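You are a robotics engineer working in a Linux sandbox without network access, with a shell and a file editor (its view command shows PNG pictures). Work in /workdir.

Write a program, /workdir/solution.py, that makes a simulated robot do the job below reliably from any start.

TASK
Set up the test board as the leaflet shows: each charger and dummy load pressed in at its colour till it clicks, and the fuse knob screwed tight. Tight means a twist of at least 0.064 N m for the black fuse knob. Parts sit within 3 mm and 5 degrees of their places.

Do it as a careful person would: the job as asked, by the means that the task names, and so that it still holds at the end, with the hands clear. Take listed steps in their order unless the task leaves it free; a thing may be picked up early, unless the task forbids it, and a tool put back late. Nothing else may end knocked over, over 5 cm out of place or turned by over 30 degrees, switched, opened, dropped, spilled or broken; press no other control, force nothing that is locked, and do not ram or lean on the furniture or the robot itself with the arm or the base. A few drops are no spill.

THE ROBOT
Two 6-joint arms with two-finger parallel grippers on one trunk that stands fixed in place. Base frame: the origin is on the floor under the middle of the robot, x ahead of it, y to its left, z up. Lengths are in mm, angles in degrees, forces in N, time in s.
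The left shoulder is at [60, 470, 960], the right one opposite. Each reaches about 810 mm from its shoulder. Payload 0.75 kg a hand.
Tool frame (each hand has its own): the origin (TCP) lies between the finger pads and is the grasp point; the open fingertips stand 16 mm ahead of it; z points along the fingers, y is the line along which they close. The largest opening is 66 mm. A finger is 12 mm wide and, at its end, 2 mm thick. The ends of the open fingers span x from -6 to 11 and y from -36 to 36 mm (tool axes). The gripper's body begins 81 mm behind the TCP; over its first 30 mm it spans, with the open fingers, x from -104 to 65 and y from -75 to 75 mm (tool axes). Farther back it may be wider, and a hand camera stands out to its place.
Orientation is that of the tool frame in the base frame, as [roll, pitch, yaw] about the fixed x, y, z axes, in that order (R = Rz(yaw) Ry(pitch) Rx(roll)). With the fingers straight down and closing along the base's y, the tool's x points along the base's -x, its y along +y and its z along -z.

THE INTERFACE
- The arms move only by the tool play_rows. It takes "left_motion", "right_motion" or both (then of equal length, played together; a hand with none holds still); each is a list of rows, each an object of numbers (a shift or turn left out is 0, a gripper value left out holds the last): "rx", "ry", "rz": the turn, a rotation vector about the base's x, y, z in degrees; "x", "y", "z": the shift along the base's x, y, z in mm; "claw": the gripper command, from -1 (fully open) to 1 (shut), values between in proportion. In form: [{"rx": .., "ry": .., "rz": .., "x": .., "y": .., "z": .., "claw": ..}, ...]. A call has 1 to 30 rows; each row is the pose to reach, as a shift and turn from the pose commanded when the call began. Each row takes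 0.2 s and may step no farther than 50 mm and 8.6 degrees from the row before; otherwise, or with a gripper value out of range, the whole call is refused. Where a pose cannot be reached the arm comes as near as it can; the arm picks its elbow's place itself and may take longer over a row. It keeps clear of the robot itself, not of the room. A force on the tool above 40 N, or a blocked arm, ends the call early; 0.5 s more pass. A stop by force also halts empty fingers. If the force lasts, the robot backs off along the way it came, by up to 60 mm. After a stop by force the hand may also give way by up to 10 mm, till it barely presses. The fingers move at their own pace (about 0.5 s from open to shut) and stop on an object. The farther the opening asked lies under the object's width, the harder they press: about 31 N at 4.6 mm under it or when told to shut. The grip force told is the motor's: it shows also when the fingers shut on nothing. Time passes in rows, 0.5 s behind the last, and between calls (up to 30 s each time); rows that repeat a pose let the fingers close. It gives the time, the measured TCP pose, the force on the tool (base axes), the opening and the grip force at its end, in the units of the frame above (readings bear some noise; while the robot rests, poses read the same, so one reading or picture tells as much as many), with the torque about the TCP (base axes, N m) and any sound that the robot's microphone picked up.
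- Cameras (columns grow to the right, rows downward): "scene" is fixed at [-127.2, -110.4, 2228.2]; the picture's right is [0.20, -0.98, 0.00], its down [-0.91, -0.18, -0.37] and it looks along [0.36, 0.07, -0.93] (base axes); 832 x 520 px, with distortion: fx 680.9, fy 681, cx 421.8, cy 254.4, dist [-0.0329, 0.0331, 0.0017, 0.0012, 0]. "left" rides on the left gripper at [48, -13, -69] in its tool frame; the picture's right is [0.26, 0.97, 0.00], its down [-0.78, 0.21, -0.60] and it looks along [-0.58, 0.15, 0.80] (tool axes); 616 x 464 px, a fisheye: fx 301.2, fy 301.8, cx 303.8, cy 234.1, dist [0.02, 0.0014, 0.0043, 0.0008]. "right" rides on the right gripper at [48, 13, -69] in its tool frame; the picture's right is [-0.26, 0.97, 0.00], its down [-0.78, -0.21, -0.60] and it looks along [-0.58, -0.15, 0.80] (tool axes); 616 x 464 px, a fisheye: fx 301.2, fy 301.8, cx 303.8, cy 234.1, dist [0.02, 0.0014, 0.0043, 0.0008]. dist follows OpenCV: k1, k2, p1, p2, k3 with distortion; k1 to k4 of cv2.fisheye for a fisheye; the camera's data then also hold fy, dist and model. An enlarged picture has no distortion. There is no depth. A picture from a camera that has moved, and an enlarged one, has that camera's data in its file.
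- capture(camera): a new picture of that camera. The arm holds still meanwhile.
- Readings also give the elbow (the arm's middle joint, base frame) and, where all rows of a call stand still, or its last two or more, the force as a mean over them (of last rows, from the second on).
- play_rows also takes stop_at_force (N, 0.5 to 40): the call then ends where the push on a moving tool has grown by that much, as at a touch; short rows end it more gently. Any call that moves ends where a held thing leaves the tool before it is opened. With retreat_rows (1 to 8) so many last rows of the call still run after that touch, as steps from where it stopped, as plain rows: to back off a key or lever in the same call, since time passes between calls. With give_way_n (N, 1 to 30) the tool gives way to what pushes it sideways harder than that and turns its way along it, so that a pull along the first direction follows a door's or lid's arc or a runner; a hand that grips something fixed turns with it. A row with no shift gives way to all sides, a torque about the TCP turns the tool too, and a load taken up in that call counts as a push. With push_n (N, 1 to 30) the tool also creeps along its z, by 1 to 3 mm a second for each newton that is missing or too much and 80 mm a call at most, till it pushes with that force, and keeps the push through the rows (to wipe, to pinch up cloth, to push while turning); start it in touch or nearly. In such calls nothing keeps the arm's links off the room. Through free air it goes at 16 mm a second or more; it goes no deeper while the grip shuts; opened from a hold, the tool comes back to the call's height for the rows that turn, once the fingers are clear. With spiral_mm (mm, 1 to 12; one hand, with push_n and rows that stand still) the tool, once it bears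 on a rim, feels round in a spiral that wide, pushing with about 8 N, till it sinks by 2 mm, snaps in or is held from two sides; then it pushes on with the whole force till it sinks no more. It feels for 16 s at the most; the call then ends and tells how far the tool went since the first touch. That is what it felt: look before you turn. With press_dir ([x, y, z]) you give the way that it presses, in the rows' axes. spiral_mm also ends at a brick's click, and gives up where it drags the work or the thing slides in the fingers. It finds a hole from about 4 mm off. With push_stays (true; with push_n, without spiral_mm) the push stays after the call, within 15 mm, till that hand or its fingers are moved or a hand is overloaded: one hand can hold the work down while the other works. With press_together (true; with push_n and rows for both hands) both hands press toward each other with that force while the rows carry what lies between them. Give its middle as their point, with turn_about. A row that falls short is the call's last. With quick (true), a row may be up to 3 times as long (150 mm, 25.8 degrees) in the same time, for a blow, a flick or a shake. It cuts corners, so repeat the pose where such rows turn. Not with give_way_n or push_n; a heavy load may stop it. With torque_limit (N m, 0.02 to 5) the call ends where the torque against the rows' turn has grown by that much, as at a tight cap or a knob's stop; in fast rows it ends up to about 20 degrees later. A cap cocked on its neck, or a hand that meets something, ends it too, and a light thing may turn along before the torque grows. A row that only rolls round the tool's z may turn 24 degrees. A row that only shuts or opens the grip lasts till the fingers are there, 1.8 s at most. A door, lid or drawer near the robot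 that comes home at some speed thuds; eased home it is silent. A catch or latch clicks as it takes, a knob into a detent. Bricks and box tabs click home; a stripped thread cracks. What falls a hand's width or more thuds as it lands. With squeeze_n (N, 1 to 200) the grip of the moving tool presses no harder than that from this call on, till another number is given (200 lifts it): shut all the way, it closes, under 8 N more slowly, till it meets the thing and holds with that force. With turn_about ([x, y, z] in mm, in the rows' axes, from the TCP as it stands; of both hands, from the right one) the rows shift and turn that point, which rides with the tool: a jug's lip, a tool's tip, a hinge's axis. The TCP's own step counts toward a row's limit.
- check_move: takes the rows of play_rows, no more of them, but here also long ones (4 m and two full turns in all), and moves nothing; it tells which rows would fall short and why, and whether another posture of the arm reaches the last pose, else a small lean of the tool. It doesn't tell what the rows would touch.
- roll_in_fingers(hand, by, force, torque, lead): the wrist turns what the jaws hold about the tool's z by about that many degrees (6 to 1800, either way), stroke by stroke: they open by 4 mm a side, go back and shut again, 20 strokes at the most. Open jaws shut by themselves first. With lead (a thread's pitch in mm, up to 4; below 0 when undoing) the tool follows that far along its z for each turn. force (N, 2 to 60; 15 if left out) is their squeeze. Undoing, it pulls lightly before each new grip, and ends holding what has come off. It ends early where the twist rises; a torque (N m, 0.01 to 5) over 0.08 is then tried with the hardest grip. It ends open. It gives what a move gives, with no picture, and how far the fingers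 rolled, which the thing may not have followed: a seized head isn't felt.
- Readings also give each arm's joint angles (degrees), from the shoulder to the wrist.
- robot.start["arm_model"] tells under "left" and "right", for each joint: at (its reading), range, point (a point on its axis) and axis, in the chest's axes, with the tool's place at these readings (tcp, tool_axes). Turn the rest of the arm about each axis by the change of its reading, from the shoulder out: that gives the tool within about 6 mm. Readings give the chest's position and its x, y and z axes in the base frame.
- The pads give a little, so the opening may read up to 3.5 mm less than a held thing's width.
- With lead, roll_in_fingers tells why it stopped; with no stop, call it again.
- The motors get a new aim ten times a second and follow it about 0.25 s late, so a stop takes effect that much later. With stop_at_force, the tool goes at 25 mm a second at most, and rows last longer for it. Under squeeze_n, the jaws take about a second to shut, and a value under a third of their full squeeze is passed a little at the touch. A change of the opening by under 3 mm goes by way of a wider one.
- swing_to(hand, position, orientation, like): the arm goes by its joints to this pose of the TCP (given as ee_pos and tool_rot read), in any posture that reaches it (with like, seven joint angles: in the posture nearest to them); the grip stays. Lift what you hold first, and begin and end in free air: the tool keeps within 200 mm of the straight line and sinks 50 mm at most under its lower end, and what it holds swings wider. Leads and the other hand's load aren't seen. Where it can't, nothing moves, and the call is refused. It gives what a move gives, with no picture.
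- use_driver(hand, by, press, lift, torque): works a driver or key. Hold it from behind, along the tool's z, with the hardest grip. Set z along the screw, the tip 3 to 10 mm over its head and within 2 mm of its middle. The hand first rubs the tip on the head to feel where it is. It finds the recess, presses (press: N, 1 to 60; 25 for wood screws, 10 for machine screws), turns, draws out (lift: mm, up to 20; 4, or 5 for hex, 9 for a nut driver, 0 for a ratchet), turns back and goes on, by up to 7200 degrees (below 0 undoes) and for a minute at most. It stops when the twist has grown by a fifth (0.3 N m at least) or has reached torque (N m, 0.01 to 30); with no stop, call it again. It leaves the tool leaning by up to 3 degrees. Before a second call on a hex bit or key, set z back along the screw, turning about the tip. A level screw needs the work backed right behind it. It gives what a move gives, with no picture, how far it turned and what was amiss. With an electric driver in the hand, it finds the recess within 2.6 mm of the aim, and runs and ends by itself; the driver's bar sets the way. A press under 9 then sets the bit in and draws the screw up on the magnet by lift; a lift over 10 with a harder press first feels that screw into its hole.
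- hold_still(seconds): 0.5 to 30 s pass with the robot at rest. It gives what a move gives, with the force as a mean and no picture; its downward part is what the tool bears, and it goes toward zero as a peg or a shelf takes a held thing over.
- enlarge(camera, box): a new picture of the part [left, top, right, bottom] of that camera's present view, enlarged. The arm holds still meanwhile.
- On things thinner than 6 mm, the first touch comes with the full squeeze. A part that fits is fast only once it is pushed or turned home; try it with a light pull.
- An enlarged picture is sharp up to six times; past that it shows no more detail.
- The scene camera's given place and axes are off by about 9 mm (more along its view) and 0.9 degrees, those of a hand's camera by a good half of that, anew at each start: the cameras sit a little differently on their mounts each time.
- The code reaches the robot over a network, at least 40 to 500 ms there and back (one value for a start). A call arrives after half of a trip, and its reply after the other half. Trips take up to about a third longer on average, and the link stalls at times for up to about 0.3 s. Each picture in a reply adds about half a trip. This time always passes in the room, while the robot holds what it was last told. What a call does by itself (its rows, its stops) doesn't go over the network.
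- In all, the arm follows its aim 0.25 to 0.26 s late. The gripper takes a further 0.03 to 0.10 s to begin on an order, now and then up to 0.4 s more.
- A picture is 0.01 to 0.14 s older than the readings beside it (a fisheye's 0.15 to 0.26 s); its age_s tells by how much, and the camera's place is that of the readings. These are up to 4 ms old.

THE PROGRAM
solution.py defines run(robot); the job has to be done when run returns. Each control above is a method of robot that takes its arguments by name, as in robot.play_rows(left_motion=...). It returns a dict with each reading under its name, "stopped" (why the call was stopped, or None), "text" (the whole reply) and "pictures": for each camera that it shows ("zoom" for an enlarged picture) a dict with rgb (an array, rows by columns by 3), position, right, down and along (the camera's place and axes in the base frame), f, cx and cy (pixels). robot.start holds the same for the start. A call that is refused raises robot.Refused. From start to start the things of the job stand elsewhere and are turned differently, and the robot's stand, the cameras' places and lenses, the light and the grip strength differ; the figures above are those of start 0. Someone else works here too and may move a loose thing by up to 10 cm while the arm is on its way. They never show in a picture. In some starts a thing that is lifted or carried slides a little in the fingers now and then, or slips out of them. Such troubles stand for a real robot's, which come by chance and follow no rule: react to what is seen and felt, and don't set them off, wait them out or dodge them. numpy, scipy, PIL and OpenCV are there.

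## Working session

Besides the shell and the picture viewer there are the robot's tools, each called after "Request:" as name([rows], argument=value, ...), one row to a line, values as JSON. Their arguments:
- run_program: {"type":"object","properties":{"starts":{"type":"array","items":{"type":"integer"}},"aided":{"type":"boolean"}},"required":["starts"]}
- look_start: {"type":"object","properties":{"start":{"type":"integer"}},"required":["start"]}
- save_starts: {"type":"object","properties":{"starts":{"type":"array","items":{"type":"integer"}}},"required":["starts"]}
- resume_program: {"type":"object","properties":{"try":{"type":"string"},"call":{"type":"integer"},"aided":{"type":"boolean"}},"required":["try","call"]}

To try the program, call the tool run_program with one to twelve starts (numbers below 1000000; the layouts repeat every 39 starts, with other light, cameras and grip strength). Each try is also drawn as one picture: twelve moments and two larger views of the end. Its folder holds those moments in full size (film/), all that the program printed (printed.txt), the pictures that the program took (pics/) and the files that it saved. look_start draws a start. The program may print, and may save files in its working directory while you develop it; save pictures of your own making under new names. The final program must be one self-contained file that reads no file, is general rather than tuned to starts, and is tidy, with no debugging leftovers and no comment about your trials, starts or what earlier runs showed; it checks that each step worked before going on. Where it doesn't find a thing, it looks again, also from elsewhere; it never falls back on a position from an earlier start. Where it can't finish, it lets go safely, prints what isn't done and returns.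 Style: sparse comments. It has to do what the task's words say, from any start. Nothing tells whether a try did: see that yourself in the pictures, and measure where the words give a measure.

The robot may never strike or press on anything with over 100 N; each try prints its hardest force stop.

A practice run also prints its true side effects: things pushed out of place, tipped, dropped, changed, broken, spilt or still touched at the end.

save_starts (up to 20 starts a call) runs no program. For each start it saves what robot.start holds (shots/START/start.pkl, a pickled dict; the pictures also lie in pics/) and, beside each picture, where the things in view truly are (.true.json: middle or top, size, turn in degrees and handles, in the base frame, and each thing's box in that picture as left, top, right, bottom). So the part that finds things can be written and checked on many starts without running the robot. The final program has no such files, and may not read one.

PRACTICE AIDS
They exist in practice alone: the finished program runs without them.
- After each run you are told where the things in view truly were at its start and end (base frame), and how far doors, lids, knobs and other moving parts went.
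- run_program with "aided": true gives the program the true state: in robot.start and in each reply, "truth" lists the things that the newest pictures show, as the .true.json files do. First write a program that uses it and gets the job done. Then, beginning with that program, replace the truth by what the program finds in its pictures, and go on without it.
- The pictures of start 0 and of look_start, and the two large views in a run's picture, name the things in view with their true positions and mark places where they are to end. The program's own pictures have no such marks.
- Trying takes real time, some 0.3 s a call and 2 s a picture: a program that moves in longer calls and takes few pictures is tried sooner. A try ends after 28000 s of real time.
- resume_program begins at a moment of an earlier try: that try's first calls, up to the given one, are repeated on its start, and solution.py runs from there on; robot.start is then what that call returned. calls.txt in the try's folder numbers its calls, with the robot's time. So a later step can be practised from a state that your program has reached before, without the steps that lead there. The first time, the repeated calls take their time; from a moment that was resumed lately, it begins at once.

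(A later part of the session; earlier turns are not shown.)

View /workdir/v/a.png

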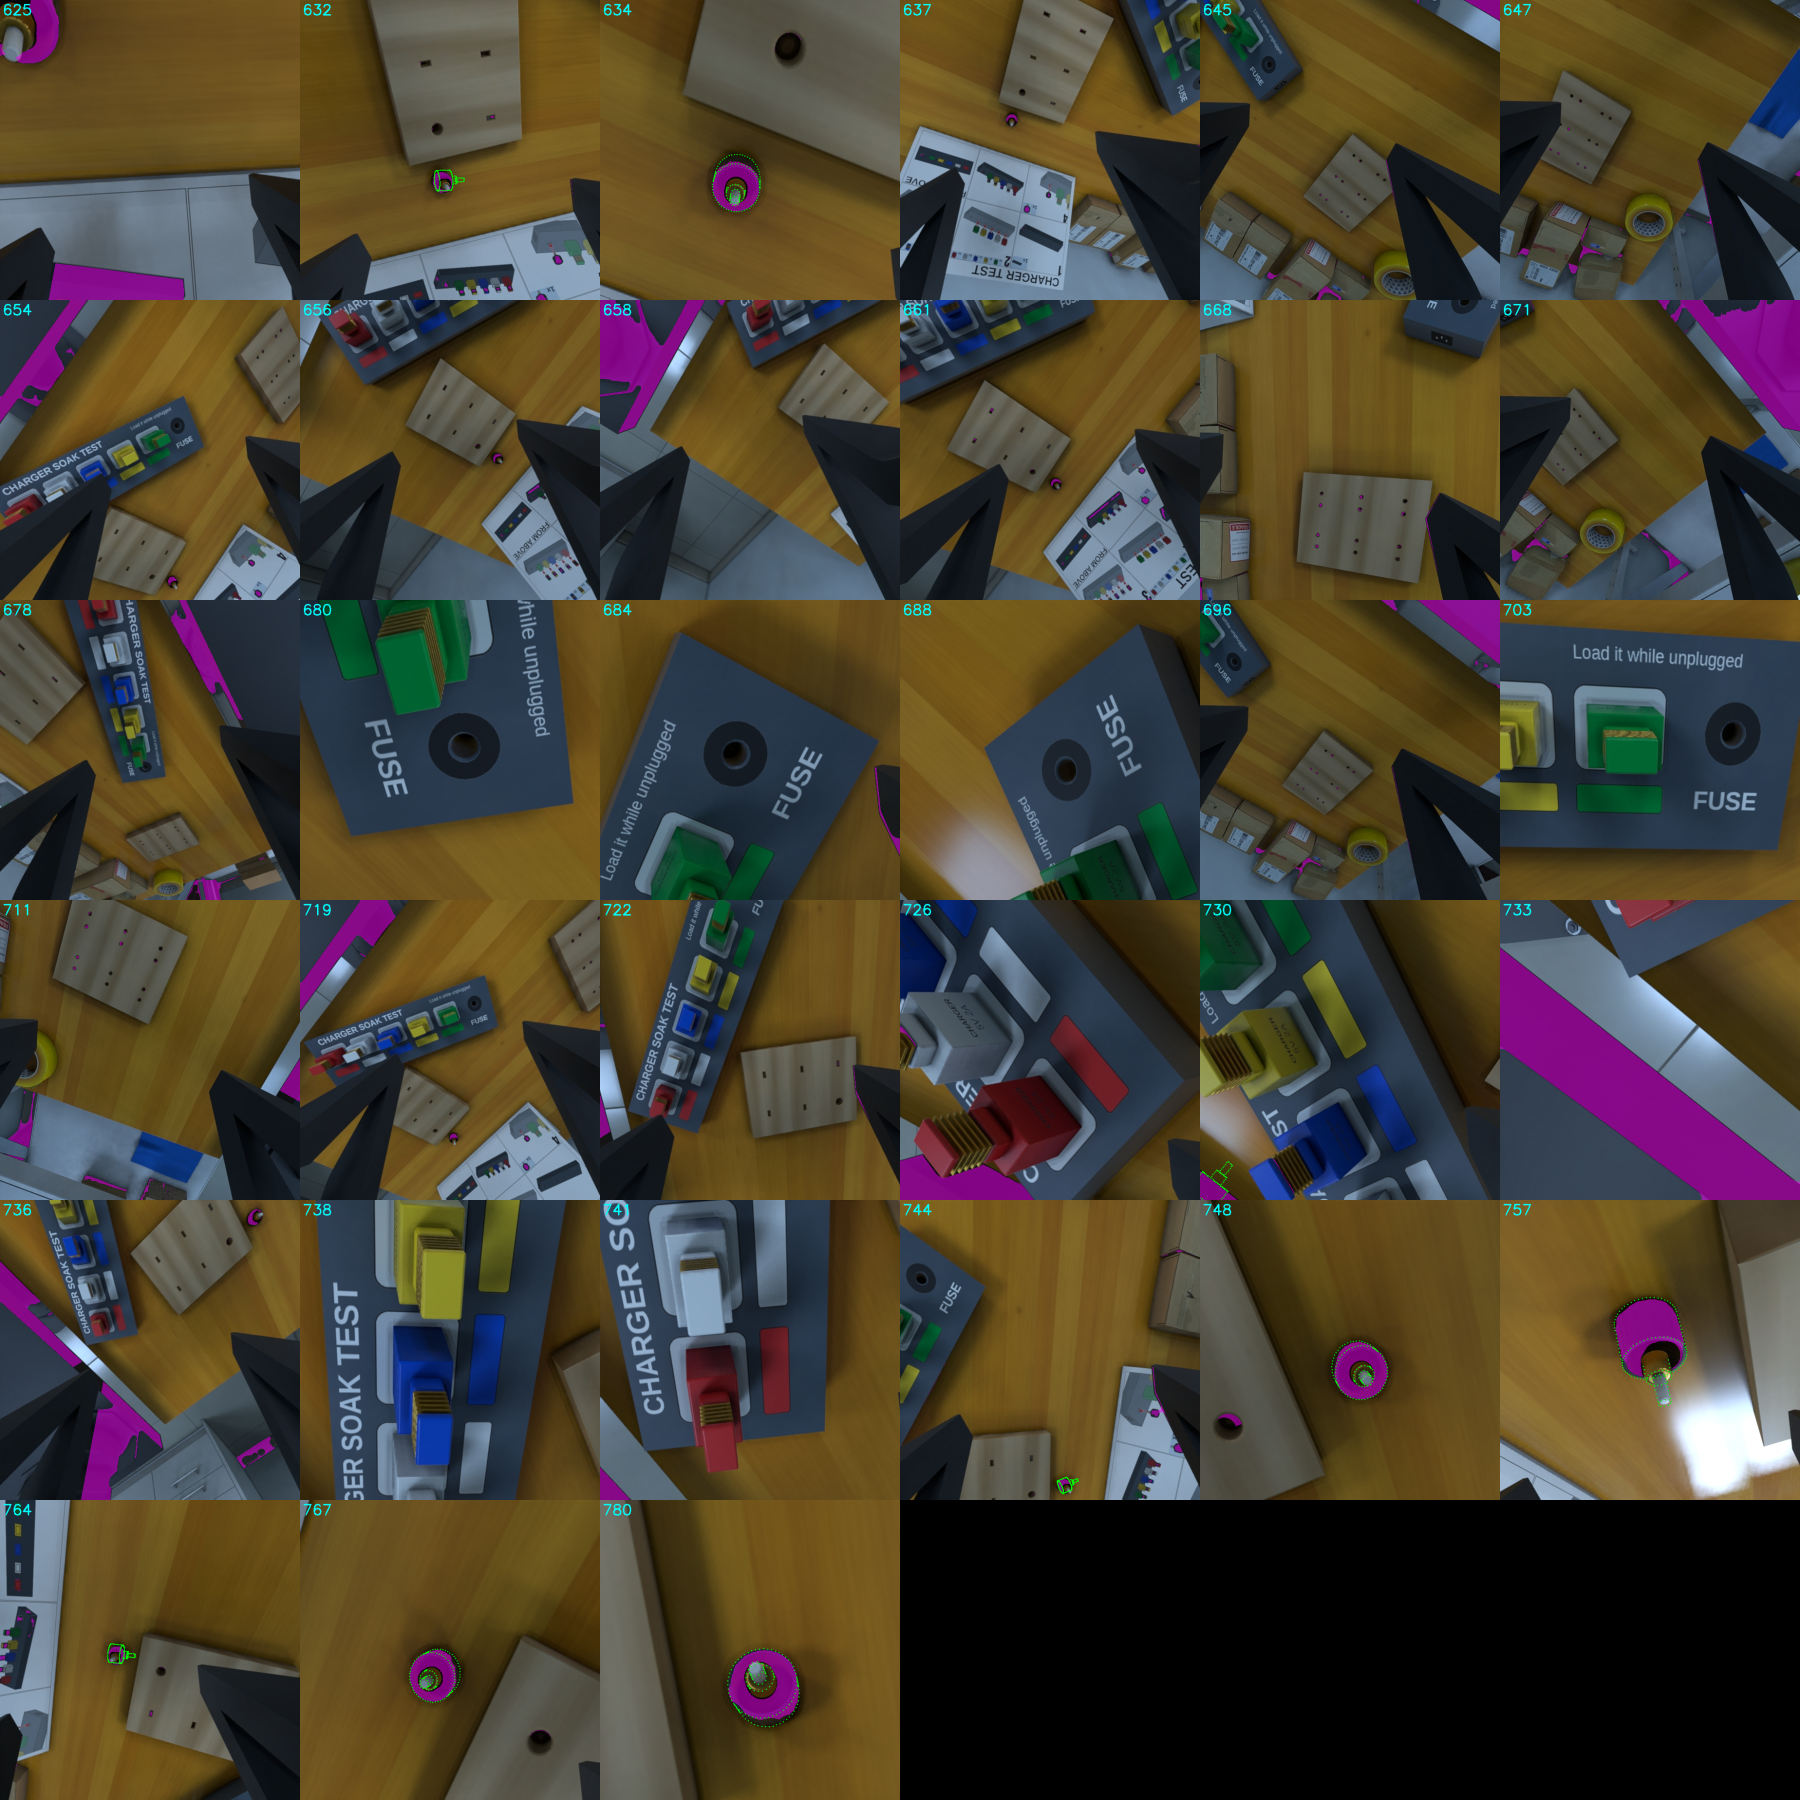

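```bash
cd /workdir/dev; wc -l src/*.py; cat src/j_job.py
```

```text
    96 src/a_geom.py
   201 src/b_view.py
   307 src/c_arm.py
   129 src/d_board.py
   222 src/e_parts.py
   232 src/f_bench.py
   153 src/g_plan.py
   142 src/h_tow.py
   185 src/i_survey.py
   491 src/j_job.py
  2158 total

# ---------------------------------------------------------------- the job

PATIENCE = 12                   # failures allowed for each part
AIMS = (0, 0, 1.3, -1.3)        # how far aside to aim, try by try with one grasp
MOST_TOWS = 10
FUSE_LENGTH = 11.0              # of the knob's stem, up to its thread
THREAD = 4.0                    # how far the knob sinks as it is screwed in
FULL_TURN = 720                 # the degrees that this takes at least
TIGHT = 0.09                    # N m over the twist of the free-running knob; 0.064 is asked for
KNOB_SQUEEZES = (12, 22, 30)    # N: to run the knob in, to tighten it till the fingers slip, and if they slip too soon
PUSHES = {CHARGER: (21, 25), LOAD: (17, 21), KNOB: (4, 4)}      # N, at least and at most
FINGERTIP = np.array([5.0, 0, 16.5])


class Job(Surveyor):
    def __init__(self, robot):
        super().__init__(robot)
        self.tows, self.placed_for, self.current = 0, None, None
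        self.screwed, self.twists, self.tight = 0, [], False

    # The board

    def haul(self, arm, handle, route):
        """Draws the gripped board along a route, leading the soft joints by as much force as it proves to need."""
        bench = self.bench
        hold, extra, stride, clicks = inv(bench.board) @ arm.tool, -Z * 3, 10, arm.clicks
        for _ in range(len(route) // 2 + 8):
            here = apply(bench.board, handle)
            length = min(stride, norm(route[-1] - here))
            if length < 6:
                return
            ahead = route[norm(route - here).argmin():]
            way = unit(next((point for point in ahead[1:] if norm(point - here) > stride), route[-1]) - here)
            boards = towed(bench.board, handle, here + np.linspace(0, length, int(length / 5) + 2)[:, None] * way)
            path, commands = arm.joints(boards @ hold), []
            for q, board in zip(path, boards):
                strain = arm.strain(towing_force(board, handle, way) + extra, apply(board @ hold, PAD), q)
                commands.append(q + strain + arm.lead(q, np.clip(10 * unit(path[-1] - path[0]) + strain / 2, -1, 1)))
            ramp = np.linspace(arm.command, commands[0], int(np.abs(commands[0] - arm.command).max() / 1.5) + 2)[1:]
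            stopped, pad = arm.play(list(ramp) + commands[1:] + commands[-1:]), apply(arm.tool, PAD)
            miss = (apply(boards[-1] @ hold, PAD) - pad) * (1, 1, 0)
            bench.set_board(towed(bench.board, handle, here + way * length - miss))
            trace('haul', place_of(bench.board), miss, extra, arm.command - arm.q, arm.width)
            if stopped or not 31 < arm.width < 40:
                raise Trouble("the board does not follow")
            if arm.clicks < clicks:
                return
            give = arm.jacobian(arm.q, pad)[:2] @ np.array([arm.strain(axis, pad) for axis in (X, Y)]).T
            extra[:2] = np.clip(extra[:2] + 0.7 * np.linalg.solve(give + 0.5 * np.eye(2), miss[:2]), -10, 10)
            stride = 40 if miss @ way < 0.6 * length else 10

    def reseat(self, arm, back):
        """Presses the gripped charger down and back upright, since towing pries it up a little."""
        arm.relax()
        self.press(arm, apply(arm.tool, PAD), (18, 26), arm.clicks + self.unlatched(), 0.5 * back - Z)

    def place_board(self, parts, stuck):
        """Tows the board by a mounted charger, if need be, to where the arms can do the work on these parts."""
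        while self.tows < MOST_TOWS and any(part.colour in HANDLES for part in self.bench.mounted()):
            tow = Placing(self.bench, self.arms, parts).search(self.random, stuck)
            if tow is None:
                return
            arm, tool, width = tow.arm, self.bench.board @ tow.hold, 2 * CHARGER.half[0]
            trace('tow', tow.cost, tow.part.name, arm.side, len(tow.route), tow.route[0], tow.route[-1], tow.hold[2, 2])
            self.tows += 1
            try:
                self.travel(arm, arm.joints(shifted(tool, Z * 70)), width + GAPS[1] + 2)
                self.take(arm, tow.part, tool, width + GAPS[1] + 2, [width])
                try:
                    self.haul(arm, SOCKETS[tow.part.colour], tow.route)
                    self.reseat(arm, unit(tow.route[-2] - tow.route[-1]))
                finally:
                    arm.let_go(width + GAPS[1] + 2)
            except Trouble as trouble:
                print("Towing failed:", trouble)
                self.recover()
            trace('expected', place_of(self.bench.board))
            self.find_board()
            trace('found', place_of(self.bench.board))

    # Taking and laying down

    def take(self, arm, part, tool, opening, widths):
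        """Lowers the fingers from above a tool pose and closes them on the part, which should be of a width between these."""
        above = shifted(tool, Z * 32)
        arm.move(shifted(tool, Z * max(arm.tool[2, 3] - tool[2, 3] - 4, 44)), width=opening)
        arm.move(above, 10)
        arm.settle(above, within=(1.2, 3))
        arm.move(shifted(tool, Z * 2), 6)
        miss = arm.settle(tool, tries=5)
        if miss > 2.8:
            raise Trouble("the fingers did not get down around the " + part.name)
        arm.grip(0)
        trace('gripped', part.name, arm.side, miss, arm.width, widths, arm.q)
        if not min(widths) - 4.5 < arm.width < max(widths) + 2:
            arm.grip(opening)
            raise Trouble("the fingers did not close on the " + part.name)

    def fetch(self, part, plan):
        """Looks from above the grasp and takes the part; returns the plan used, or None if the part has been moved."""
        bench, arm, grasps = self.bench, plan.arm, self.bench.grasps[part.kind]
        back = plan.tool[:3, 2] * (-1, -1, 0)
        shifts = np.array([Z * rise + back * away for rise in (50, 70, 95, 125) for away in (0, 35, 70, 110)])
        looks = np.array([shifted(plan.tool, shift) for shift in shifts])
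        clear = (Relief(bench.heights(), (4,), 6).room(looks, hand_points(OPEN)) > 0) & (arm.slack(looks) > 0)
        merit = arm.sight(looks, apply(part.T, shell(part.kind.low - 6, part.kind.high + 6, 8))) + 2 * clear - norm(shifts) / 600
        misses = bench.misses.setdefault((part, arm), np.zeros(len(grasps.lean)))
        misses[plan.grasp] += 1
        self.travel(arm, arm.joints(looks[np.argmax(merit + self.random.normal(0, 0.06 * part.failures, len(looks)))]), OPEN)
        before = part.T
        bench.refine(arm.look(apply(part.T, corners(part.kind.low + part.kind.tip - 22, part.kind.high + 22))), part)
        trace('refined', part.name, part.sure, gap(before, part.T))
        if not part.sure:
            raise Trouble("the " + part.name + " is no longer where it was")
        misses[plan.grasp] -= 1
        planned, plan = plan, Planner(bench, [arm], part, plan.tool).best(arm, plan.onward, plan.stopover)
        if plan.merit == -np.inf or np.any(np.array(gap(plan.tool, planned.tool)) > (20, 30)):
            return None
        misses[plan.grasp] += 1
        part.sure, part.leads = False, [part.T]
        self.take(arm, part, plan.tool, plan.opening, (grasps.width[plan.grasp], grasps.span[plan.grasp]))
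        trace('plan', grasps.lean[plan.grasp], plan.merit, plan.stopover is not None)
        astray = inv(arm.tool) @ plan.tool
        astray = turned(pose((apply(astray, PAD) - PAD) * (1, 0, 1)), rotvec(astray[:3, :3]) * Y, PAD)
        arm.part, arm.held, arm.tries, part.held = part, astray @ grasps.held[plan.grasp], 0, True
        arm.span = min(round(arm.width + 1), grasps.width[plan.grasp] + 2)
        arm.lift()
        return plan

    def check_grip(self, arm):
        if arm.width < arm.span - 6:
            raise Trouble("the " + arm.part.name + " has slipped")

    def look_at_held(self, arm, more):
        """Finds how the part sits between the fingers, in a picture that also shows some more points."""
        part = arm.part
        view = arm.look(np.vstack([apply(arm.tool @ arm.held, corners(part.kind.low + part.kind.tip - 6, part.kind.high + 6)), more]))
        self.check_grip(arm)
        fit = fit_held(view, part, arm.tool, arm.held)
        trace('held', part.name, fit.share, fit.count, (inv(arm.tool) @ fit.T - arm.held)[:3, 3], rotvec((inv(arm.tool) @ fit.T)[:3, :3] @ arm.held[:3, :3].T))
        if fit.share > 0.45:
            arm.held = inv(arm.tool) @ fit.T
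        for piece in (part.kind.body, part.kind.stem_box):
            view.hide(apply(arm.tool @ arm.held, piece), 5)
        return view

    def release(self, arm, opening):
        part, arm.part = arm.part, None
        part.T = arm.tool @ arm.held
        part.held, part.leads = False, [part.T]
        arm.let_go(opening)

    def lay_down(self, arm, stopover=None):
        part = arm.part
        planner = Planner(self.bench, [], part)
        choices = [[stopover]] * (stopover is not None) + [list(planner.stopovers(self.random, 80, 60, up)) for up in (False, True)]
        target = next(filter(None, (planner.target(arm, poses) for poses in choices)), None)
        if target is None:
            raise Trouble("there is no place to lay down the " + part.name)
        rest, opening = target
        tool = rest @ inv(arm.held)
        self.travel(arm, arm.joints(shifted(tool, Z * 45)))
        self.look_at_held(arm, rest[None, :3, 3])
        tool = (planner.target(arm, [rest]) or (tool @ arm.held,))[0] @ inv(arm.held)
        lowest = min(apply(tool @ arm.held, part.kind.hull)[:, 2].min(), apply(tool, hand_points(arm.span))[:, 2].min())
        arm.move(shifted(tool, Z * (TABLE + 10 - lowest)), 10)
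        arm.move(shifted(tool, Z * (TABLE + 0.5 - lowest)), 4)
        self.release(arm, opening)
        self.bench.misses = {key: misses for key, misses in self.bench.misses.items() if key[0] is not part}

    # Mounting

    def find_seat(self, view, part):
        """Where the part's seat is, as seen in a close view."""
        bench = self.bench
        base = next((other for other in bench.parts if other.kind is CHARGER and other.colour == part.colour), None)
        for other in bench.mounted():
            if other is not base:
                view.hide(apply(other.T, other.kind.body), 8)
        if part.kind is LOAD:
            guesses = base.T, align(view, base, [base.T], 8)[0][1]
            fit = max((fit_part(view, base, T, False, sigma=(4, 4, 0.8, 0.5, 0.5, 1)) for T in guesses), key=Fit.merit)
            board = fit.T @ inv(base.T) @ bench.board
        else:
            fit = max((fit_board(view, bench.board, rough, sigma=(4, 4, 0.8, 0.4, 0.4, 0.6)) for rough in (False, True)), key=Fit.merit)
            board = fit.T
        trace('seat', fit.share, fit.count, (board @ part.seat - bench.board @ part.seat)[:3, 3], rotvec(board[:3, :3] @ bench.board[:3, :3].T))
        if fit.share < 0.55 or fit.count < 25 or gap(board @ part.seat, bench.board @ part.seat)[0] > 9:
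            self.find_board()
            raise Trouble("the seat of the " + part.name + " was not where it should be")
        return board @ part.seat

    def unlatched(self):
        """How many mounted plugs have come loose: each one clicks as it takes and pops as it gives way."""
        return sum(part.kind is not KNOB for part in self.bench.mounted()) - sum(arm.clicks for arm in self.arms)

    def press(self, arm, point, forces, clicks, way=-Z):
        """Presses with the least of the forces, then harder till the arm has heard so many clicks in all; tells whether it has."""
        base, ramp = arm.command.copy(), list(np.arange(0, forces[0], 2.5)[1:])
        for force in range(forces[0], forces[1] + 1, 4):
            if arm.play([base + arm.strain(way * f, point) for f in ramp + [force] * 3]) or arm.clicks >= clicks:
                break
            ramp = []
        trace('pressed', force, arm.clicks >= clicks)
        return arm.clicks >= clicks

    def vantage(self, arm, entry, seat):
        """A tool pose over the entry from which the held part doesn't hide its seat."""
        marks = apply(seat, rectangle((0, 0, 0), (18, 12), 0, 6)[:, :3])
        shifts = np.array(list(itertools.product((0, -30, 30), (0, -20, 20, -40, 40), (25, 45, 70)))) @ self.bench.board[:3, :3].T
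        ways = np.array([[shifted(entry, shift * (share, share, 1)) for shift in shifts] for share in (1, 0.66, 0.33)])
        clear = (Relief(self.bench.heights(), (6,), 8).room(ways, arm.outline(arm.width)) > 0) & (arm.slack(ways) > 0)
        return ways[0, np.argmax(np.minimum(arm.sight(ways[0], marks, arm.width), 0.7) - norm(shifts) / 160 + 2 * clear.all(0))]

    def plug_in(self, arm, seat, entry):
        """Leads the held part's stem into its hole and presses the part home."""
        part, kind, clicks = arm.part, arm.part.kind, arm.clicks
        sweep = arm.jacobian(arm.q, seat[:3, 3])[:3, 1]
        glide, depth = sweep / sweep[2], kind.stem - THREAD * (kind is KNOB)
        aside = AIMS[arm.tries - 1] * np.cross(entry[:3, 1], Z) + self.random.normal(0, 0.1 * min(part.failures, 7), 3) * (1, 1, 0)
        hover = shifted(entry, glide * 4.5 + aside)

        def tip():
            return apply(inv(seat) @ arm.tool @ arm.held, kind.tip)

        def enter(level):
            """Passes a rim by a turn of the shoulder alone, so that no other joint's friction can spoil the aim."""
            miss = arm.settle(shifted(hover, -Z * level), apply(arm.held, kind.tip), (0.5, 2.2), 1.3, 12, glide)
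            trace('hover', miss, tip(), arm.q)
            if miss > 4:
                raise Trouble("the " + part.name + " could not be lined up")
            arm.go([arm.q + np.eye(6)[1] * (tip()[2] + level + 3) / -sweep[2] * share for share in (0.3, 0.6, 1)], learn=False)
            trace('in', tip())

        def sink(level):
            arm.go(arm.straight(shifted(arm.tool, -Z * (tip()[2] + level)), 3), learn=False)
            trace('down', level, tip())

        over, above = shifted(hover, Z * max(arm.tool[2, 3] - hover[2, 3], 17)), shifted(hover, Z * 14)
        arm.go(np.vstack([arm.straight(over, 14), arm.straight(above, 14, over), arm.straight(shifted(hover, Z), 5, above)]))
        enter(0)
        sink(min(depth, 8))
        if tip()[2] > -3 and (kind is not LOAD or norm(tip()[:2]) > 3):
            raise Trouble("the " + part.name + " did not find its hole")
        if kind is KNOB:
            enter(FUSE_LENGTH)
        if kind is not LOAD:
            sink(depth)
        clicked = self.press(arm, seat[:3, 3], PUSHES[kind], clicks + 1)
        trace('home', clicked, tip())
        self.check_grip(arm)
        if not (tip()[2] < 2.5 - depth if kind is KNOB else clicked):
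            raise Trouble("the " + part.name + " did not go home")

    def insert(self, arm):
        """Puts the held part into its seat, or lays it down if it can't get there as it is held."""
        part, kind, arm.tries = arm.part, arm.part.kind, arm.tries + 1
        planner, seat, looked = Planner(self.bench, [], part), self.bench.board @ part.seat, None
        for _ in range(3):
            target = planner.target(arm, [seat])
            if target is None:
                return self.lay_down(arm)
            seat, opening = target
            entry = shifted(seat, Z * kind.stem) @ inv(arm.held)
            if looked is not None and np.all(np.array(gap(entry, looked)) < (12, 9)):
                break
            self.travel(arm, arm.joints(self.vantage(arm, entry, seat)))
            seat, looked = self.find_seat(self.look_at_held(arm, apply(seat, corners((-45, -45, 0), (45, 45, 0)))), part), entry
        else:
            raise Trouble("the " + part.name + " keeps shifting between the fingers")

        self.plug_in(arm, seat, entry)
        part.done = part.sure = part.sunk = True
        try:
            self.release(arm, opening)
        finally:
            part.T = self.bench.board @ part.seat

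    def press_home(self, part):
        """Presses on the top of a mounted part that may have come loose."""
        top, relief = apply(part.T, Z * part.kind.height), Relief(self.bench.heights([part]), above=4)
        tools = np.array([pose(top - R @ FINGERTIP, R) for R in itertools.starmap(
            tool_axes, itertools.product(range(0, 360, 20), range(0, 50, 8), (0, 180)))])
        merits = np.array([rate(arm, tools, np.array(-8), relief)[0] + 6 * -tools[:, 2, 2] for arm in self.arms])
        if merits.max() == -np.inf:
            raise Trouble("the " + part.name + " is out of reach")
        arm, tool = self.arms[merits.max(1).argmax()], tools[merits.max(0).argmax()]
        tool = shifted(tool, Z * (top[2] - apply(tool, hand_points(0))[:, 2].min()))
        self.travel(arm, arm.joints(shifted(tool, Z * 40)), 0)
        arm.move(shifted(tool, Z * 8), 8)
        arm.settle(shifted(tool, Z * 6), FINGERTIP)
        arm.move(tool, 3, learn=False)
        self.press(arm, top, (13, 21), arm.clicks + self.unlatched())
        arm.move(shifted(tool, Z * 50), 10, learn=False)

    def tighten(self, knob):
        """Screws the knob in by strokes of the wrist alone, till the fingers slip on it."""
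        turns = np.arange(42, -43, -6)
        tools = self.bench.board @ screwing_tools(turns)
        options = []
        for arm in self.arms:
            runs = ndimage.label((arm.slack(tools) > 1.5) & (arm.slack(pose(Z * 50) @ tools) > 0))[0]
            options += [(min(np.sum(runs == k), 10), arm.slack(tools[runs == k]).mean(), arm, runs == k) for k in range(1, runs.max() + 1)]
        count, _, arm, chosen = max(options + [(0, 0, None, None)], key=lambda option: option[:2])
        if count < 4:
            self.placed_for = None
            raise Trouble("the knob is out of reach")
        tool, stroke = tools[chosen][0], np.ptp(turns[chosen])
        self.travel(arm, arm.joints(shifted(tools[chosen][chosen.sum() // 2], Z * 55)), OPEN)
        view = arm.look(apply(knob.T, corners((-40, -40, 0), (40, 40, 18))))
        for other in self.bench.mounted():
            if other is not knob:
                view.hide(apply(other.T, other.kind.body), 8)
        fit = max((fit_part(view, knob, shifted(knob.T, Z * rise), False, sigma=(2, 2, 2, 1, 1, 1)) for rise in (0, THREAD)), key=Fit.merit)
        trace('knob', fit.share, fit.count, (fit.T - knob.T)[:3, 3], stroke, arm.side)
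        if fit.share < 0.4 or norm((fit.T - knob.T)[:2, 3]) > 5:
            if not self.seated(knob, self.find_board()):
                self.mark_unseated(knob)
                self.screwed, self.twists = 0, []
            raise Trouble("the knob was not seen in its holder")
        tool = shifted(tool, (fit.T - knob.T)[:3, 3] * (1, 1, 0))
        arm.move(shifted(tool, Z * 50), width=38)
        arm.move(shifted(tool, Z * 24), 8)
        arm.settle(shifted(tool, Z * 22), Z * 10, (1, 3))
        arm.move(shifted(tool, Z), 6)
        base, roll = None, np.eye(6)[5]
        try:
            for _ in range(max(FULL_TURN - self.screwed, 0) // stroke + 14):
                if base is None or gap(arm.tool, tool)[0] > 4:
                    arm.grip(38)
                    if arm.settle(tool, Z * 10, (0.7, 1.5), 1.2) > 3:
                        raise Trouble("the fingers did not get down around the knob")
                    base = arm.q + arm.lead(arm.q)
                turn = stroke if self.screwed + stroke < FULL_TURN else min(stroke, 30)
                start = base + roll * (stroke - turn) / 2
                steps = [(arm.command, 36), (start, 36), (start, 36), (start, 0), (start, 0)] + [(start + roll * turn, 0)] * 2
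                squeeze = KNOB_SQUEEZES[int(self.screwed + turn > FULL_TURN) + int(self.screwed > 1.4 * FULL_TURN)]
                if arm.play(*zip(*steps), squeeze_n=squeeze) or arm.width < 21:
                    break
                self.screwed += turn
                self.twists.append((self.screwed, -arm.torque @ arm.tool[:3, 2]))
                trace('stroke', self.screwed, arm.width, self.twists[-1][1], (arm.command - arm.q)[5], arm.tool[:3, 3] - tool[:3, 3])
                free, late = ([twist for turned_by, twist in self.twists if (turned_by > FULL_TURN) == after] for after in (False, True))
                self.tight = len(late) >= 4 and np.mean(late[-4:]) > np.median(free) + TIGHT
                if self.tight:
                    break
        finally:
            arm.grip(38, squeeze_n=200)
        arm.lift()
        if not self.tight:
            raise Trouble("the knob did not get tight")

    # The order of the work

    def mark_unseated(self, part):
        print("The", part.name, "has left its seat.")
        part.done, part.sure, part.astray, part.leads = False, False, True, []

    def check_mounted(self):
        """Looks whether the topmost plug of each colour is still in its seat; any that isn't is to be mounted again."""
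        view = self.find_board()
        for colour in COLOURS:
            for part in [part for part in self.bench.mounted()[::-1] if part.colour == colour]:
                if self.seated(part, view):
                    break
                self.mark_unseated(part)
                self.arms[0].clicks += min(self.unlatched(), 0)

    def secure(self):
        """Presses the plugs home again, beginning with those nearest to the hand that was last at work."""
        hand = max(self.arms, key=lambda arm: norm(arm.q - PARKED)).tool[:3, 3]
        self.check_mounted()
        tops = {part.colour: part for part in self.bench.mounted() if part.kind is not KNOB}
        for part in sorted(tops.values(), key=lambda part: norm(part.T[:3, 3] - hand)):
            if self.unlatched() > 0:
                self.press_home(part)
        self.arms[0].clicks += self.unlatched()

    def recover(self):
        """Brings the hands up into free air after something went wrong."""
        for arm in self.arms:
            part = arm.part
            if part is not None:
                arm.grip(0)
                part.T = arm.tool @ arm.held
                if arm.width < 2.5:
                    arm.part, part.held, part.sure, part.astray, part.leads = None, False, False, True, []
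                    part.T[2, 3] = TABLE
                elif arm.width < arm.span - 6:
                    arm.span, arm.tries, part.astray = round(arm.width + 1), len(AIMS), True
            if arm.tool[2, 3] < 900:
                start = arm.tool
                for rise in (12, 30, 55):
                    arm.follow(arm.straight(shifted(start, Z * rise), 8), learn=False)

    def advance(self, parts):
        """Takes the next step with one of the parts."""
        bench = self.bench
        for arm in self.arms:
            if arm.part is not None:
                self.current = arm.part
                return self.insert(arm) if arm.tries < len(AIMS) else self.lay_down(arm)
        waiting = [part for part in bench.parts if not part.done and part.failures < PATIENCE]
        for self.current in sorted(waiting, key=lambda part: 0 if part.T is None else -part.T[1, 3]):
            self.find(self.current)
            if self.current.done:
                return
        self.current = max(parts, key=lambda part: -part.failures)
        stage = parts[0].kind, [part for part in bench.parts[:5] if part.done and part.colour in HANDLES]
        if self.placed_for != stage:
            stuck, self.placed_for = self.placed_for is None, stage
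            self.place_board(waiting, stuck)
        planners = [Planner(bench, self.arms, part) for part in parts]
        plans = [planner.direct() for planner in planners]
        if max(plan.merit for plan in plans) < 3:
            plans = [max(plan, planner.indirect(self.random), key=lambda p: p.merit - 16 * (p.stopover is not None))
                     for plan, planner in zip(plans, planners)]
        plan, self.current = max(zip(plans, parts), key=lambda pair: pair[0].merit - 3 * pair[1].failures + HANDLES.get(pair[1].colour, 0) * (pair[1].kind is CHARGER))
        if plan.merit == -np.inf:
            self.placed_for, bench.clutter, bench.ground = None, max(bench.clutter - 35, 35), None
            bench.grasps[self.current.kind] = Grasps(self.current.kind, self.random)
            raise Trouble("there is no way to mount the " + self.current.name)
        plan = self.fetch(self.current, plan)
        if plan is None:
            self.current.failures += 0.3
        elif plan.stopover is None:
            self.insert(plan.arm)
        else:
            self.current.failures += 0.5
            self.lay_down(plan.arm, plan.stopover)

    def pending(self):
        """The parts of the leaflet's earliest step that isn't finished."""
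        parts = self.bench.parts
        ready = [part for part in parts if not part.done and part.failures < PATIENCE and
                 (part.kind is not LOAD or parts[COLOURS.index(part.colour)].done)]
        return [part for part in ready if part.kind is ready[0].kind]

    def work(self):
        knob, prepared, checked, setbacks = self.bench.parts[-1], False, [], 0
        for _ in range(150):
            self.current = None
            try:
                if not prepared:
                    self.prepare()
                    prepared = True
                elif self.unlatched() > 0 and not any(arm.part for arm in self.arms):
                    self.secure()
                elif self.pending():
                    self.advance(self.pending())
                elif knob.done and not self.tight and knob.failures < PATIENCE:
                    self.current = knob
                    if self.placed_for is None:
                        self.place_board([], True)
                    self.tighten(knob)
                elif checked != self.bench.mounted():
                    checked = self.bench.mounted()
                    self.check_mounted()
                else:
                    return
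            except Trouble as trouble:
                print("Trying again:", trouble)
                if self.current is not None:
                    self.current.failures += 1
                elif (setbacks := setbacks + 1) > PATIENCE:
                    return
                self.recover()

    def finish(self):
        """Lays down what is still held, takes the hands away and tells how the job stands."""
        for arm in sorted(self.arms, key=lambda arm: arm.part is None):
            for _ in range(3):
                try:
                    if arm.part is not None:
                        self.lay_down(arm)
                    if norm(arm.q - PARKED) > 8:
                        self.park(arm)
                except Trouble:
                    self.recover()
        undone = ["the " + part.name + " is not mounted" for part in self.bench.parts if not part.done]
        undone += ["the knob is not tight"] * (not self.tight)
        print("Not done: " + ", ".join(undone) if undone else "The board is set up.")


def run(robot):
    job = Job(robot)
    try:
        job.work()
    finally:
        job.finish()
```

```bash
cd /workdir/dev; cat src/i_survey.py; cat t111.py; cat t113.py
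```

```text
# ---------------------------------------------------------------- moving about and looking

OVERVIEWS = [(460, 130), (520, 410), (460, -30), (520, -310)]
SEARCHES = [(340, -380), (620, -100), (620, 200), (340, 380), (330, 0)]
WORKPLACE = (np.abs(GRID[..., 0] - 480) < 250) & (np.abs(GRID[..., 1] - 60) < 530)


def patch(centre, half, n=7):
    """A square grid of points around a centre."""
    steps = np.linspace(-half, half, n)
    return np.array([(x, y, 0) for x in steps for y in steps]) + centre


class Surveyor:
    """Moves the arms about and keeps track of what is on the bench."""

    def __init__(self, robot):
        self.arms = [Arm(robot, side) for side in SIDES]
        self.bench = Bench()
        self.random = np.random.default_rng(1)

    def ways_up(self, arm, q):
        """Ways from joint positions into freer air, each as (straight part, further positions)."""
        T = arm.tool_at(q)
        hub = np.r_[q[0], 0, 100, 0, 75, q[5]]
        ways = [([q], []), ([q], [hub])]
        for rise in (40, 90, 150):
            path = np.vstack([q, arm.straight(shifted(T, Z * rise), 22, T)])
            bends = path[1:, [2, 4]]
            if np.all((bends > (16, 7)) & (bends < (155, 124))) and np.abs(np.diff(path, axis=0)).max() < 25:
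                ways += [(list(path) + [path[-1]], more) for more in ([], [hub])]
        return ways

    def travel(self, arm, goal, width=None):
        """Takes an arm to joint positions on a way that keeps clear of everything; the other arm makes room."""
        for other in self.arms:
            if other is not arm and norm(other.q - PARKED) > 8 and np.any(goal != PARKED):
                self.park(other)
        relief = Relief(self.bench.heights([arm.part]), (4, 10, 20), 10)
        points, options = arm.outline(max(arm.width, width or 0)), []
        for (up, out), (down, back) in itertools.product(self.ways_up(arm, arm.q), self.ways_up(arm, goal)):
            stops = [up[-1]] + out + back + [down[-1]]
            middle = [q for a, b in zip(stops, stops[1:]) for q in np.linspace(a, b, int(np.abs((b - a) * PACE).max()) + 2)[1:]]
            options.append((up[1:] + middle + down[-2::-1], middle))
        best = np.inf, None
        for path, middle in sorted(options, key=lambda option: len(option[0])):
            if len(path) - 2.5 * relief.margins[-1] < best[0]:
                room = relief.room(arm.tool_at(np.array(middle)), points).min()
                best = min(best, (len(path) - 2.5 * room if room else np.inf, path), key=lambda option: option[0])
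        if best[1] is None:
            raise NoWay("there is no clear way for the " + arm.side + " arm")
        arm.go(best[1], width=width)
        if arm.adrift:
            arm.anchor()

    def park(self, arm):
        self.travel(arm, PARKED)

    def viewpoints(self, arm, points, distance, lowest):
        """Clear and reachable tool poses that face the points, with the share of them that each shows."""
        n, draw, target = 2500, self.random.uniform, points.mean(0)
        T = np.tile(np.eye(4), (n, 1, 1))
        T[:, :3, :3] = tool_axes(heading(target - shoulder(arm.side)) + draw(-80, 80, n), draw(-20, 40, n), draw(-130, 130, n))
        aim = unit(Z + draw(0.3, 1.6, (n, 1)) * arm.camera[:3, 2])
        T[:, :3, 3] = target - np.einsum("nij,nj->ni", T[:, :3, :3], arm.camera[:3, 3] + aim * draw(*distance, (n, 1)))
        T = T[(arm.slack(T) > 6) & (T[:, 2, 3] > lowest) & (T[:, 1, 3] < 500)]
        T = T[Relief(self.bench.heights([arm.part]), (30,), 30).room(T, arm.outline(OPEN)) > 0]
        if not len(T):
            raise NoWay("there is no place to look from")
        return T, arm.sight(T, points, OPEN if arm.part is None else arm.width)

    def overlook(self, arm, points, distance, lowest=880, slant=0):
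        """A picture of the points from straight above, or at a slant from any side, which gets round glare."""
        T, shown = self.viewpoints(arm, points, distance, lowest)
        steep = unit((T @ arm.camera)[:, :3, 3] - points.mean(0)) @ (spin(2, self.random.uniform(0, 360)) @ unit(Z + X * slant))
        best = np.argmax(shown + 1.5 * steep - np.abs(arm.joints(T) - arm.q).max(1) / 900)
        self.travel(arm, arm.joints(T[best]), OPEN if arm.part is None else None)
        return arm.look(points)

    def nearest(self, point):
        holding = [arm for arm in self.arms if arm.part is not None]
        return min(holding or self.arms, key=lambda arm: norm(point - shoulder(arm.side)))

    def overview(self, centre, half=240):
        centre = np.r_[centre[:2], TABLE]
        return self.overlook(self.nearest(centre), patch(centre, half), (half * 1.1 + 165, half * 1.1 + 295), 820 + half)

    def sight_board(self, arm, count):
        """Looks at the board from postures that differ as much as can be."""
        points = apply(self.bench.board, BOARD_BOX * (1.15, 1.6, 1))
        T, shown = self.viewpoints(arm, apply(self.bench.board, BOARD_EDGES[::12, :3]), (230, 350), 940)
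        Q = arm.joints(T[shown >= np.quantile(shown, 0.6)])
        chosen, found = [np.argmax(norm(Q - Q.mean(0)))], []
        while len(chosen) < count + 3:
            chosen.append(np.argmax(np.min([norm((Q - Q[k]) * (2, 1.5, 1, 1.5, 1.5, 0.7)) for k in chosen], 0)))
        for k in sorted(chosen[:count], key=lambda k: Q[k, 5]) + chosen[count:]:
            if len(found) < count:
                self.travel(arm, Q[k], OPEN)
                view = arm.look(points)
                fit = search_board(view, place_of(self.bench.board), sigma=(30, 30, 15, 5, 5, 5))
                if fit.share > 0.7 and fit.count > 200:
                    view.white = arm.white = white_of(view, fit.T)
                    found.append((view, inv(view.T) @ fit.T))
        if len(found) < 3:
            raise Trouble("the board could not be seen well")
        return found

    def prepare(self):
        """Finds the board, learns from it how the arms and their cameras truly stand, and finds everything else."""
        bench, sightings = self.bench, []
        for arm in self.arms:
            arm.anchor()
        views = [self.overview(centre) for centre in OVERVIEWS]
        fit = max((search_board(view, sigma=(40, 40, 15, 4, 4, 10)) for view in views), key=Fit.merit)
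        if fit.share < 0.6:
            raise Trouble("the board was not found")
        bench.board = board_pose(place_of(fit.T))
        for arm in self.arms[::-1]:
            sightings += self.sight_board(arm, 5)
        bench.board = board_pose(calibrate(self.arms, sightings, place_of(bench.board)))
        for view in views + [view for view, _ in sightings]:
            view.arm.place(view)
            view.white, view.masks = view.arm.white, None
        bench.observe(views)
        for view, _ in sightings:
            bench.note_bare(view)
        for _ in range(4):
            unseen = cv2.blur((WORKPLACE & ~bench.seen).astype(np.float32), (60, 60))
            if unseen.max() > 0.2:
                bench.observe([self.overview(GRID[np.unravel_index(unseen.argmax(), unseen.shape)], 150)])

    def find_board(self):
        """Looks at the board anew, first around the place where it should be; returns the view."""
        bench = self.bench
        for attempt in range(4):
            points = apply(bench.board, BOARD_BOX * ((1.3, 3, 1) if attempt else (1.15, 1.9, 1)))
            view = self.overlook(self.nearest(bench.board[:3, 3] + Y * 60 * (-1) ** attempt * attempt), points, (300, 420), 950)
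            fit = search_board(view, place_of(bench.board) if attempt < 2 else None, sigma=(40, 40, 1, 0.4, 0.4, 12))
            seen = copy.copy(view)
            for part in bench.mounted():
                view.hide(apply(fit.T @ part.seat, part.kind.body))
            fit = fit_board(view, fit.T, sigma=(10, 10, 1, 0.4, 0.4, 3))
            if fit.share > 0.7 and fit.count > 130:
                bench.set_board(board_pose(place_of(fit.T)))
                bench.note_bare(view)
                return seen
        raise Trouble("the board was not found")

    def inspect(self, part, slant):
        """Takes a close look at how a part rests where it seems to be."""
        middle = apply(part.T, part.kind.middle)
        view = self.overlook(self.nearest(middle), patch(middle, 55), (200, 330), 890, slant)
        self.bench.confirm(view, part)
        self.bench.note_bare(view)

    def seated(self, part, view=None):
        """Whether the part shows in its seat, in the given view or in any of some closer ones."""
        part.T = self.bench.board @ part.seat
        points = apply(part.T, corners(part.kind.low - 30, part.kind.high + 30))
        closer = (self.overlook(self.nearest(part.T[:3, 3]), points, (220, 340), 950, slant) for slant in (0.6, 0.8, 0.6))
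        return any(self.bench.shows(view, part) for view in itertools.chain([view] * (view is not None), closer))

    def find(self, part):
        """Makes sure of a part's pose: follows its leads, and looks for more near its last place and all over the bench."""
        places = [] if part.T is None else [(part.T[:3, 3], 170), (part.T[:3, 3], 240)]
        places += [(np.array(centre) + self.random.normal(0, 30, 2), 220) for centre in OVERVIEWS + SEARCHES]
        slants = itertools.cycle((0, 0.6, 0.6))
        over_seat = part.astray and part.T is not None and norm((part.T - self.bench.board @ part.seat)[:2, 3]) < 30
        if over_seat and not part.sure and self.seated(part):
            part.done = part.sure = part.sunk = True
        while not part.sure:
            if part.leads:
                part.T = part.leads.pop(0)
                with contextlib.suppress(NoWay):
                    self.inspect(part, next(slants))
            elif places:
                centre, half = places.pop(0)
                with contextlib.suppress(NoWay):
                    self.bench.observe([self.overview(np.clip(centre[:2], (330, -450), (640, 480)), half)])
            elif self.seated(part):
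                part.done = part.sure = part.sunk = True
            else:
                part.T, part.astray, part.failures = None, True, part.failures + 2
                raise Trouble("the " + part.name + " was not found")
exec(open('/workdir/dev/t71.py').read().split("if sys.argv[0]")[0])
import re
ims=[]
for d in sorted(x for g in sys.argv[1:] for x in glob.glob('/workdir/runs/'+g)):
    L=open(d+'/trace.txt').read().splitlines(); V=run_views(d); P=pickle.load(open(d+'/plays.pkl','rb'))
    ks=[i for i,l in enumerate(L) if re.match(r'\d+ knob ',l)]
    for i in ks[:(9 if '049' in d else 2)]:
        t=int(L[i].split()[0]); job=job_at(d,t); b=job.bench; v=view_at(V,t,job); knob=b.parts[-1]; knob.T=b.board@knob.seat; arm=job.arms[v.info['side']=='right']
        for o in b.mounted():
            if o is not knob: v.hide(apply(o.T,o.kind.body),8)
        fit=max((fit_part(v,knob,shifted(knob.T,Z*r),False,sigma=(2,2,2,1,1,1)) for r in (0,4)),key=Fit.merit)
        u=copy.copy(v); u.hide(apply(fit.T,KNOB.body),2)
        fb=max((fit_board(u,b.board,r,sigma=(4,4,3,0.6,0.6,0.6)) for r in (False,True)),key=Fit.merit)
        K=fb.T@knob.seat
        f2=max((fit_edges([v],lambda e:KNOB.plain_edges(e,False),shifted(K,Z*r),(5,3,2,2),(.7,.7,1.5,1,1,1)) for r in (0,2,4)),key=Fit.merit)
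        S=[r for r in P if r['t']>t and r['who'][0]=='tighten'][:4]; W=[l.split()[3] for l in L[i:] if ' stroke ' in l and 'TRUTH' not in l][:4]
        print(d[-3:],t,arm.side,'knob %.2f'%fit.share,(fit.T-knob.T)[:3,3].round(1),'board %.2f %d'%(fb.share,fb.count),(K-knob.T)[:3,3].round(1),rotvec(fb.T[:3,:3]@b.board[:3,:3].T).round(1),'knob2 %.2f'%f2.share,(f2.T-K)[:3,3].round(1),'in tool',[tuple(apply(inv(arm.tool_at(r['q'])),K[:3,3]+Z*12).round(1).tolist()) for r in S[:3]],W)
        if '277' in d: ims.append(draw(v,lambda e:KNOB.edges(e,False),fit.T)); ims.append(draw(v,lambda e:BOARD_EDGES,fb.T))
sheet(ims[:6],3,size=(500,500))
exec(open('/workdir/dev/t71.py').read().split("if sys.argv[0]")[0])
ims=[]; d=glob.glob('/workdir/runs/'+sys.argv[1])[0]; t0,t1,k=map(int,sys.argv[2:5])
V=run_views(d); job=job_at(d,t0); part=job.bench.parts[k]
for w in V:
    if t0<=w.info['t']<=t1:
        v=view_at(V,w.info['t'],job); u=job.bench.uncluttered(v)
        P=list(job.bench.patches(u,part)); R=[recognise(u,part,p,job.bench.levels(u,p)) for p in P]
        print(w.info['t'],w.info['side'],'scale %.1f'%v.scale(v.on_level(v.size/2,TABLE)),[(p.round(),round(s,2),f and (round(f.share,2),round(f.tint,2),f.T[:3,3].round(),f.T[:3,2].round(1))) for p,(s,f) in zip(P,R)])
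        c=v.rgb.copy(); m=u.material(part.colour); c[m]=c[m]//2+np.uint8((127,0,127))
        for s,f in R:
            if f:
                for p in v.project(apply(f.T,part.kind.edges(apply(inv(f.T),v.eye))[:,:3])): cv2.circle(c,tuple(p.round().astype(int).tolist()),1,(0,255,0),-1)
        cv2.putText(c,str(w.info['t']),(5,30),0,1,(0,255,255),2); ims.append(c)
sheet([i[...,::-1] for i in ims],6,size=(300,300))
```

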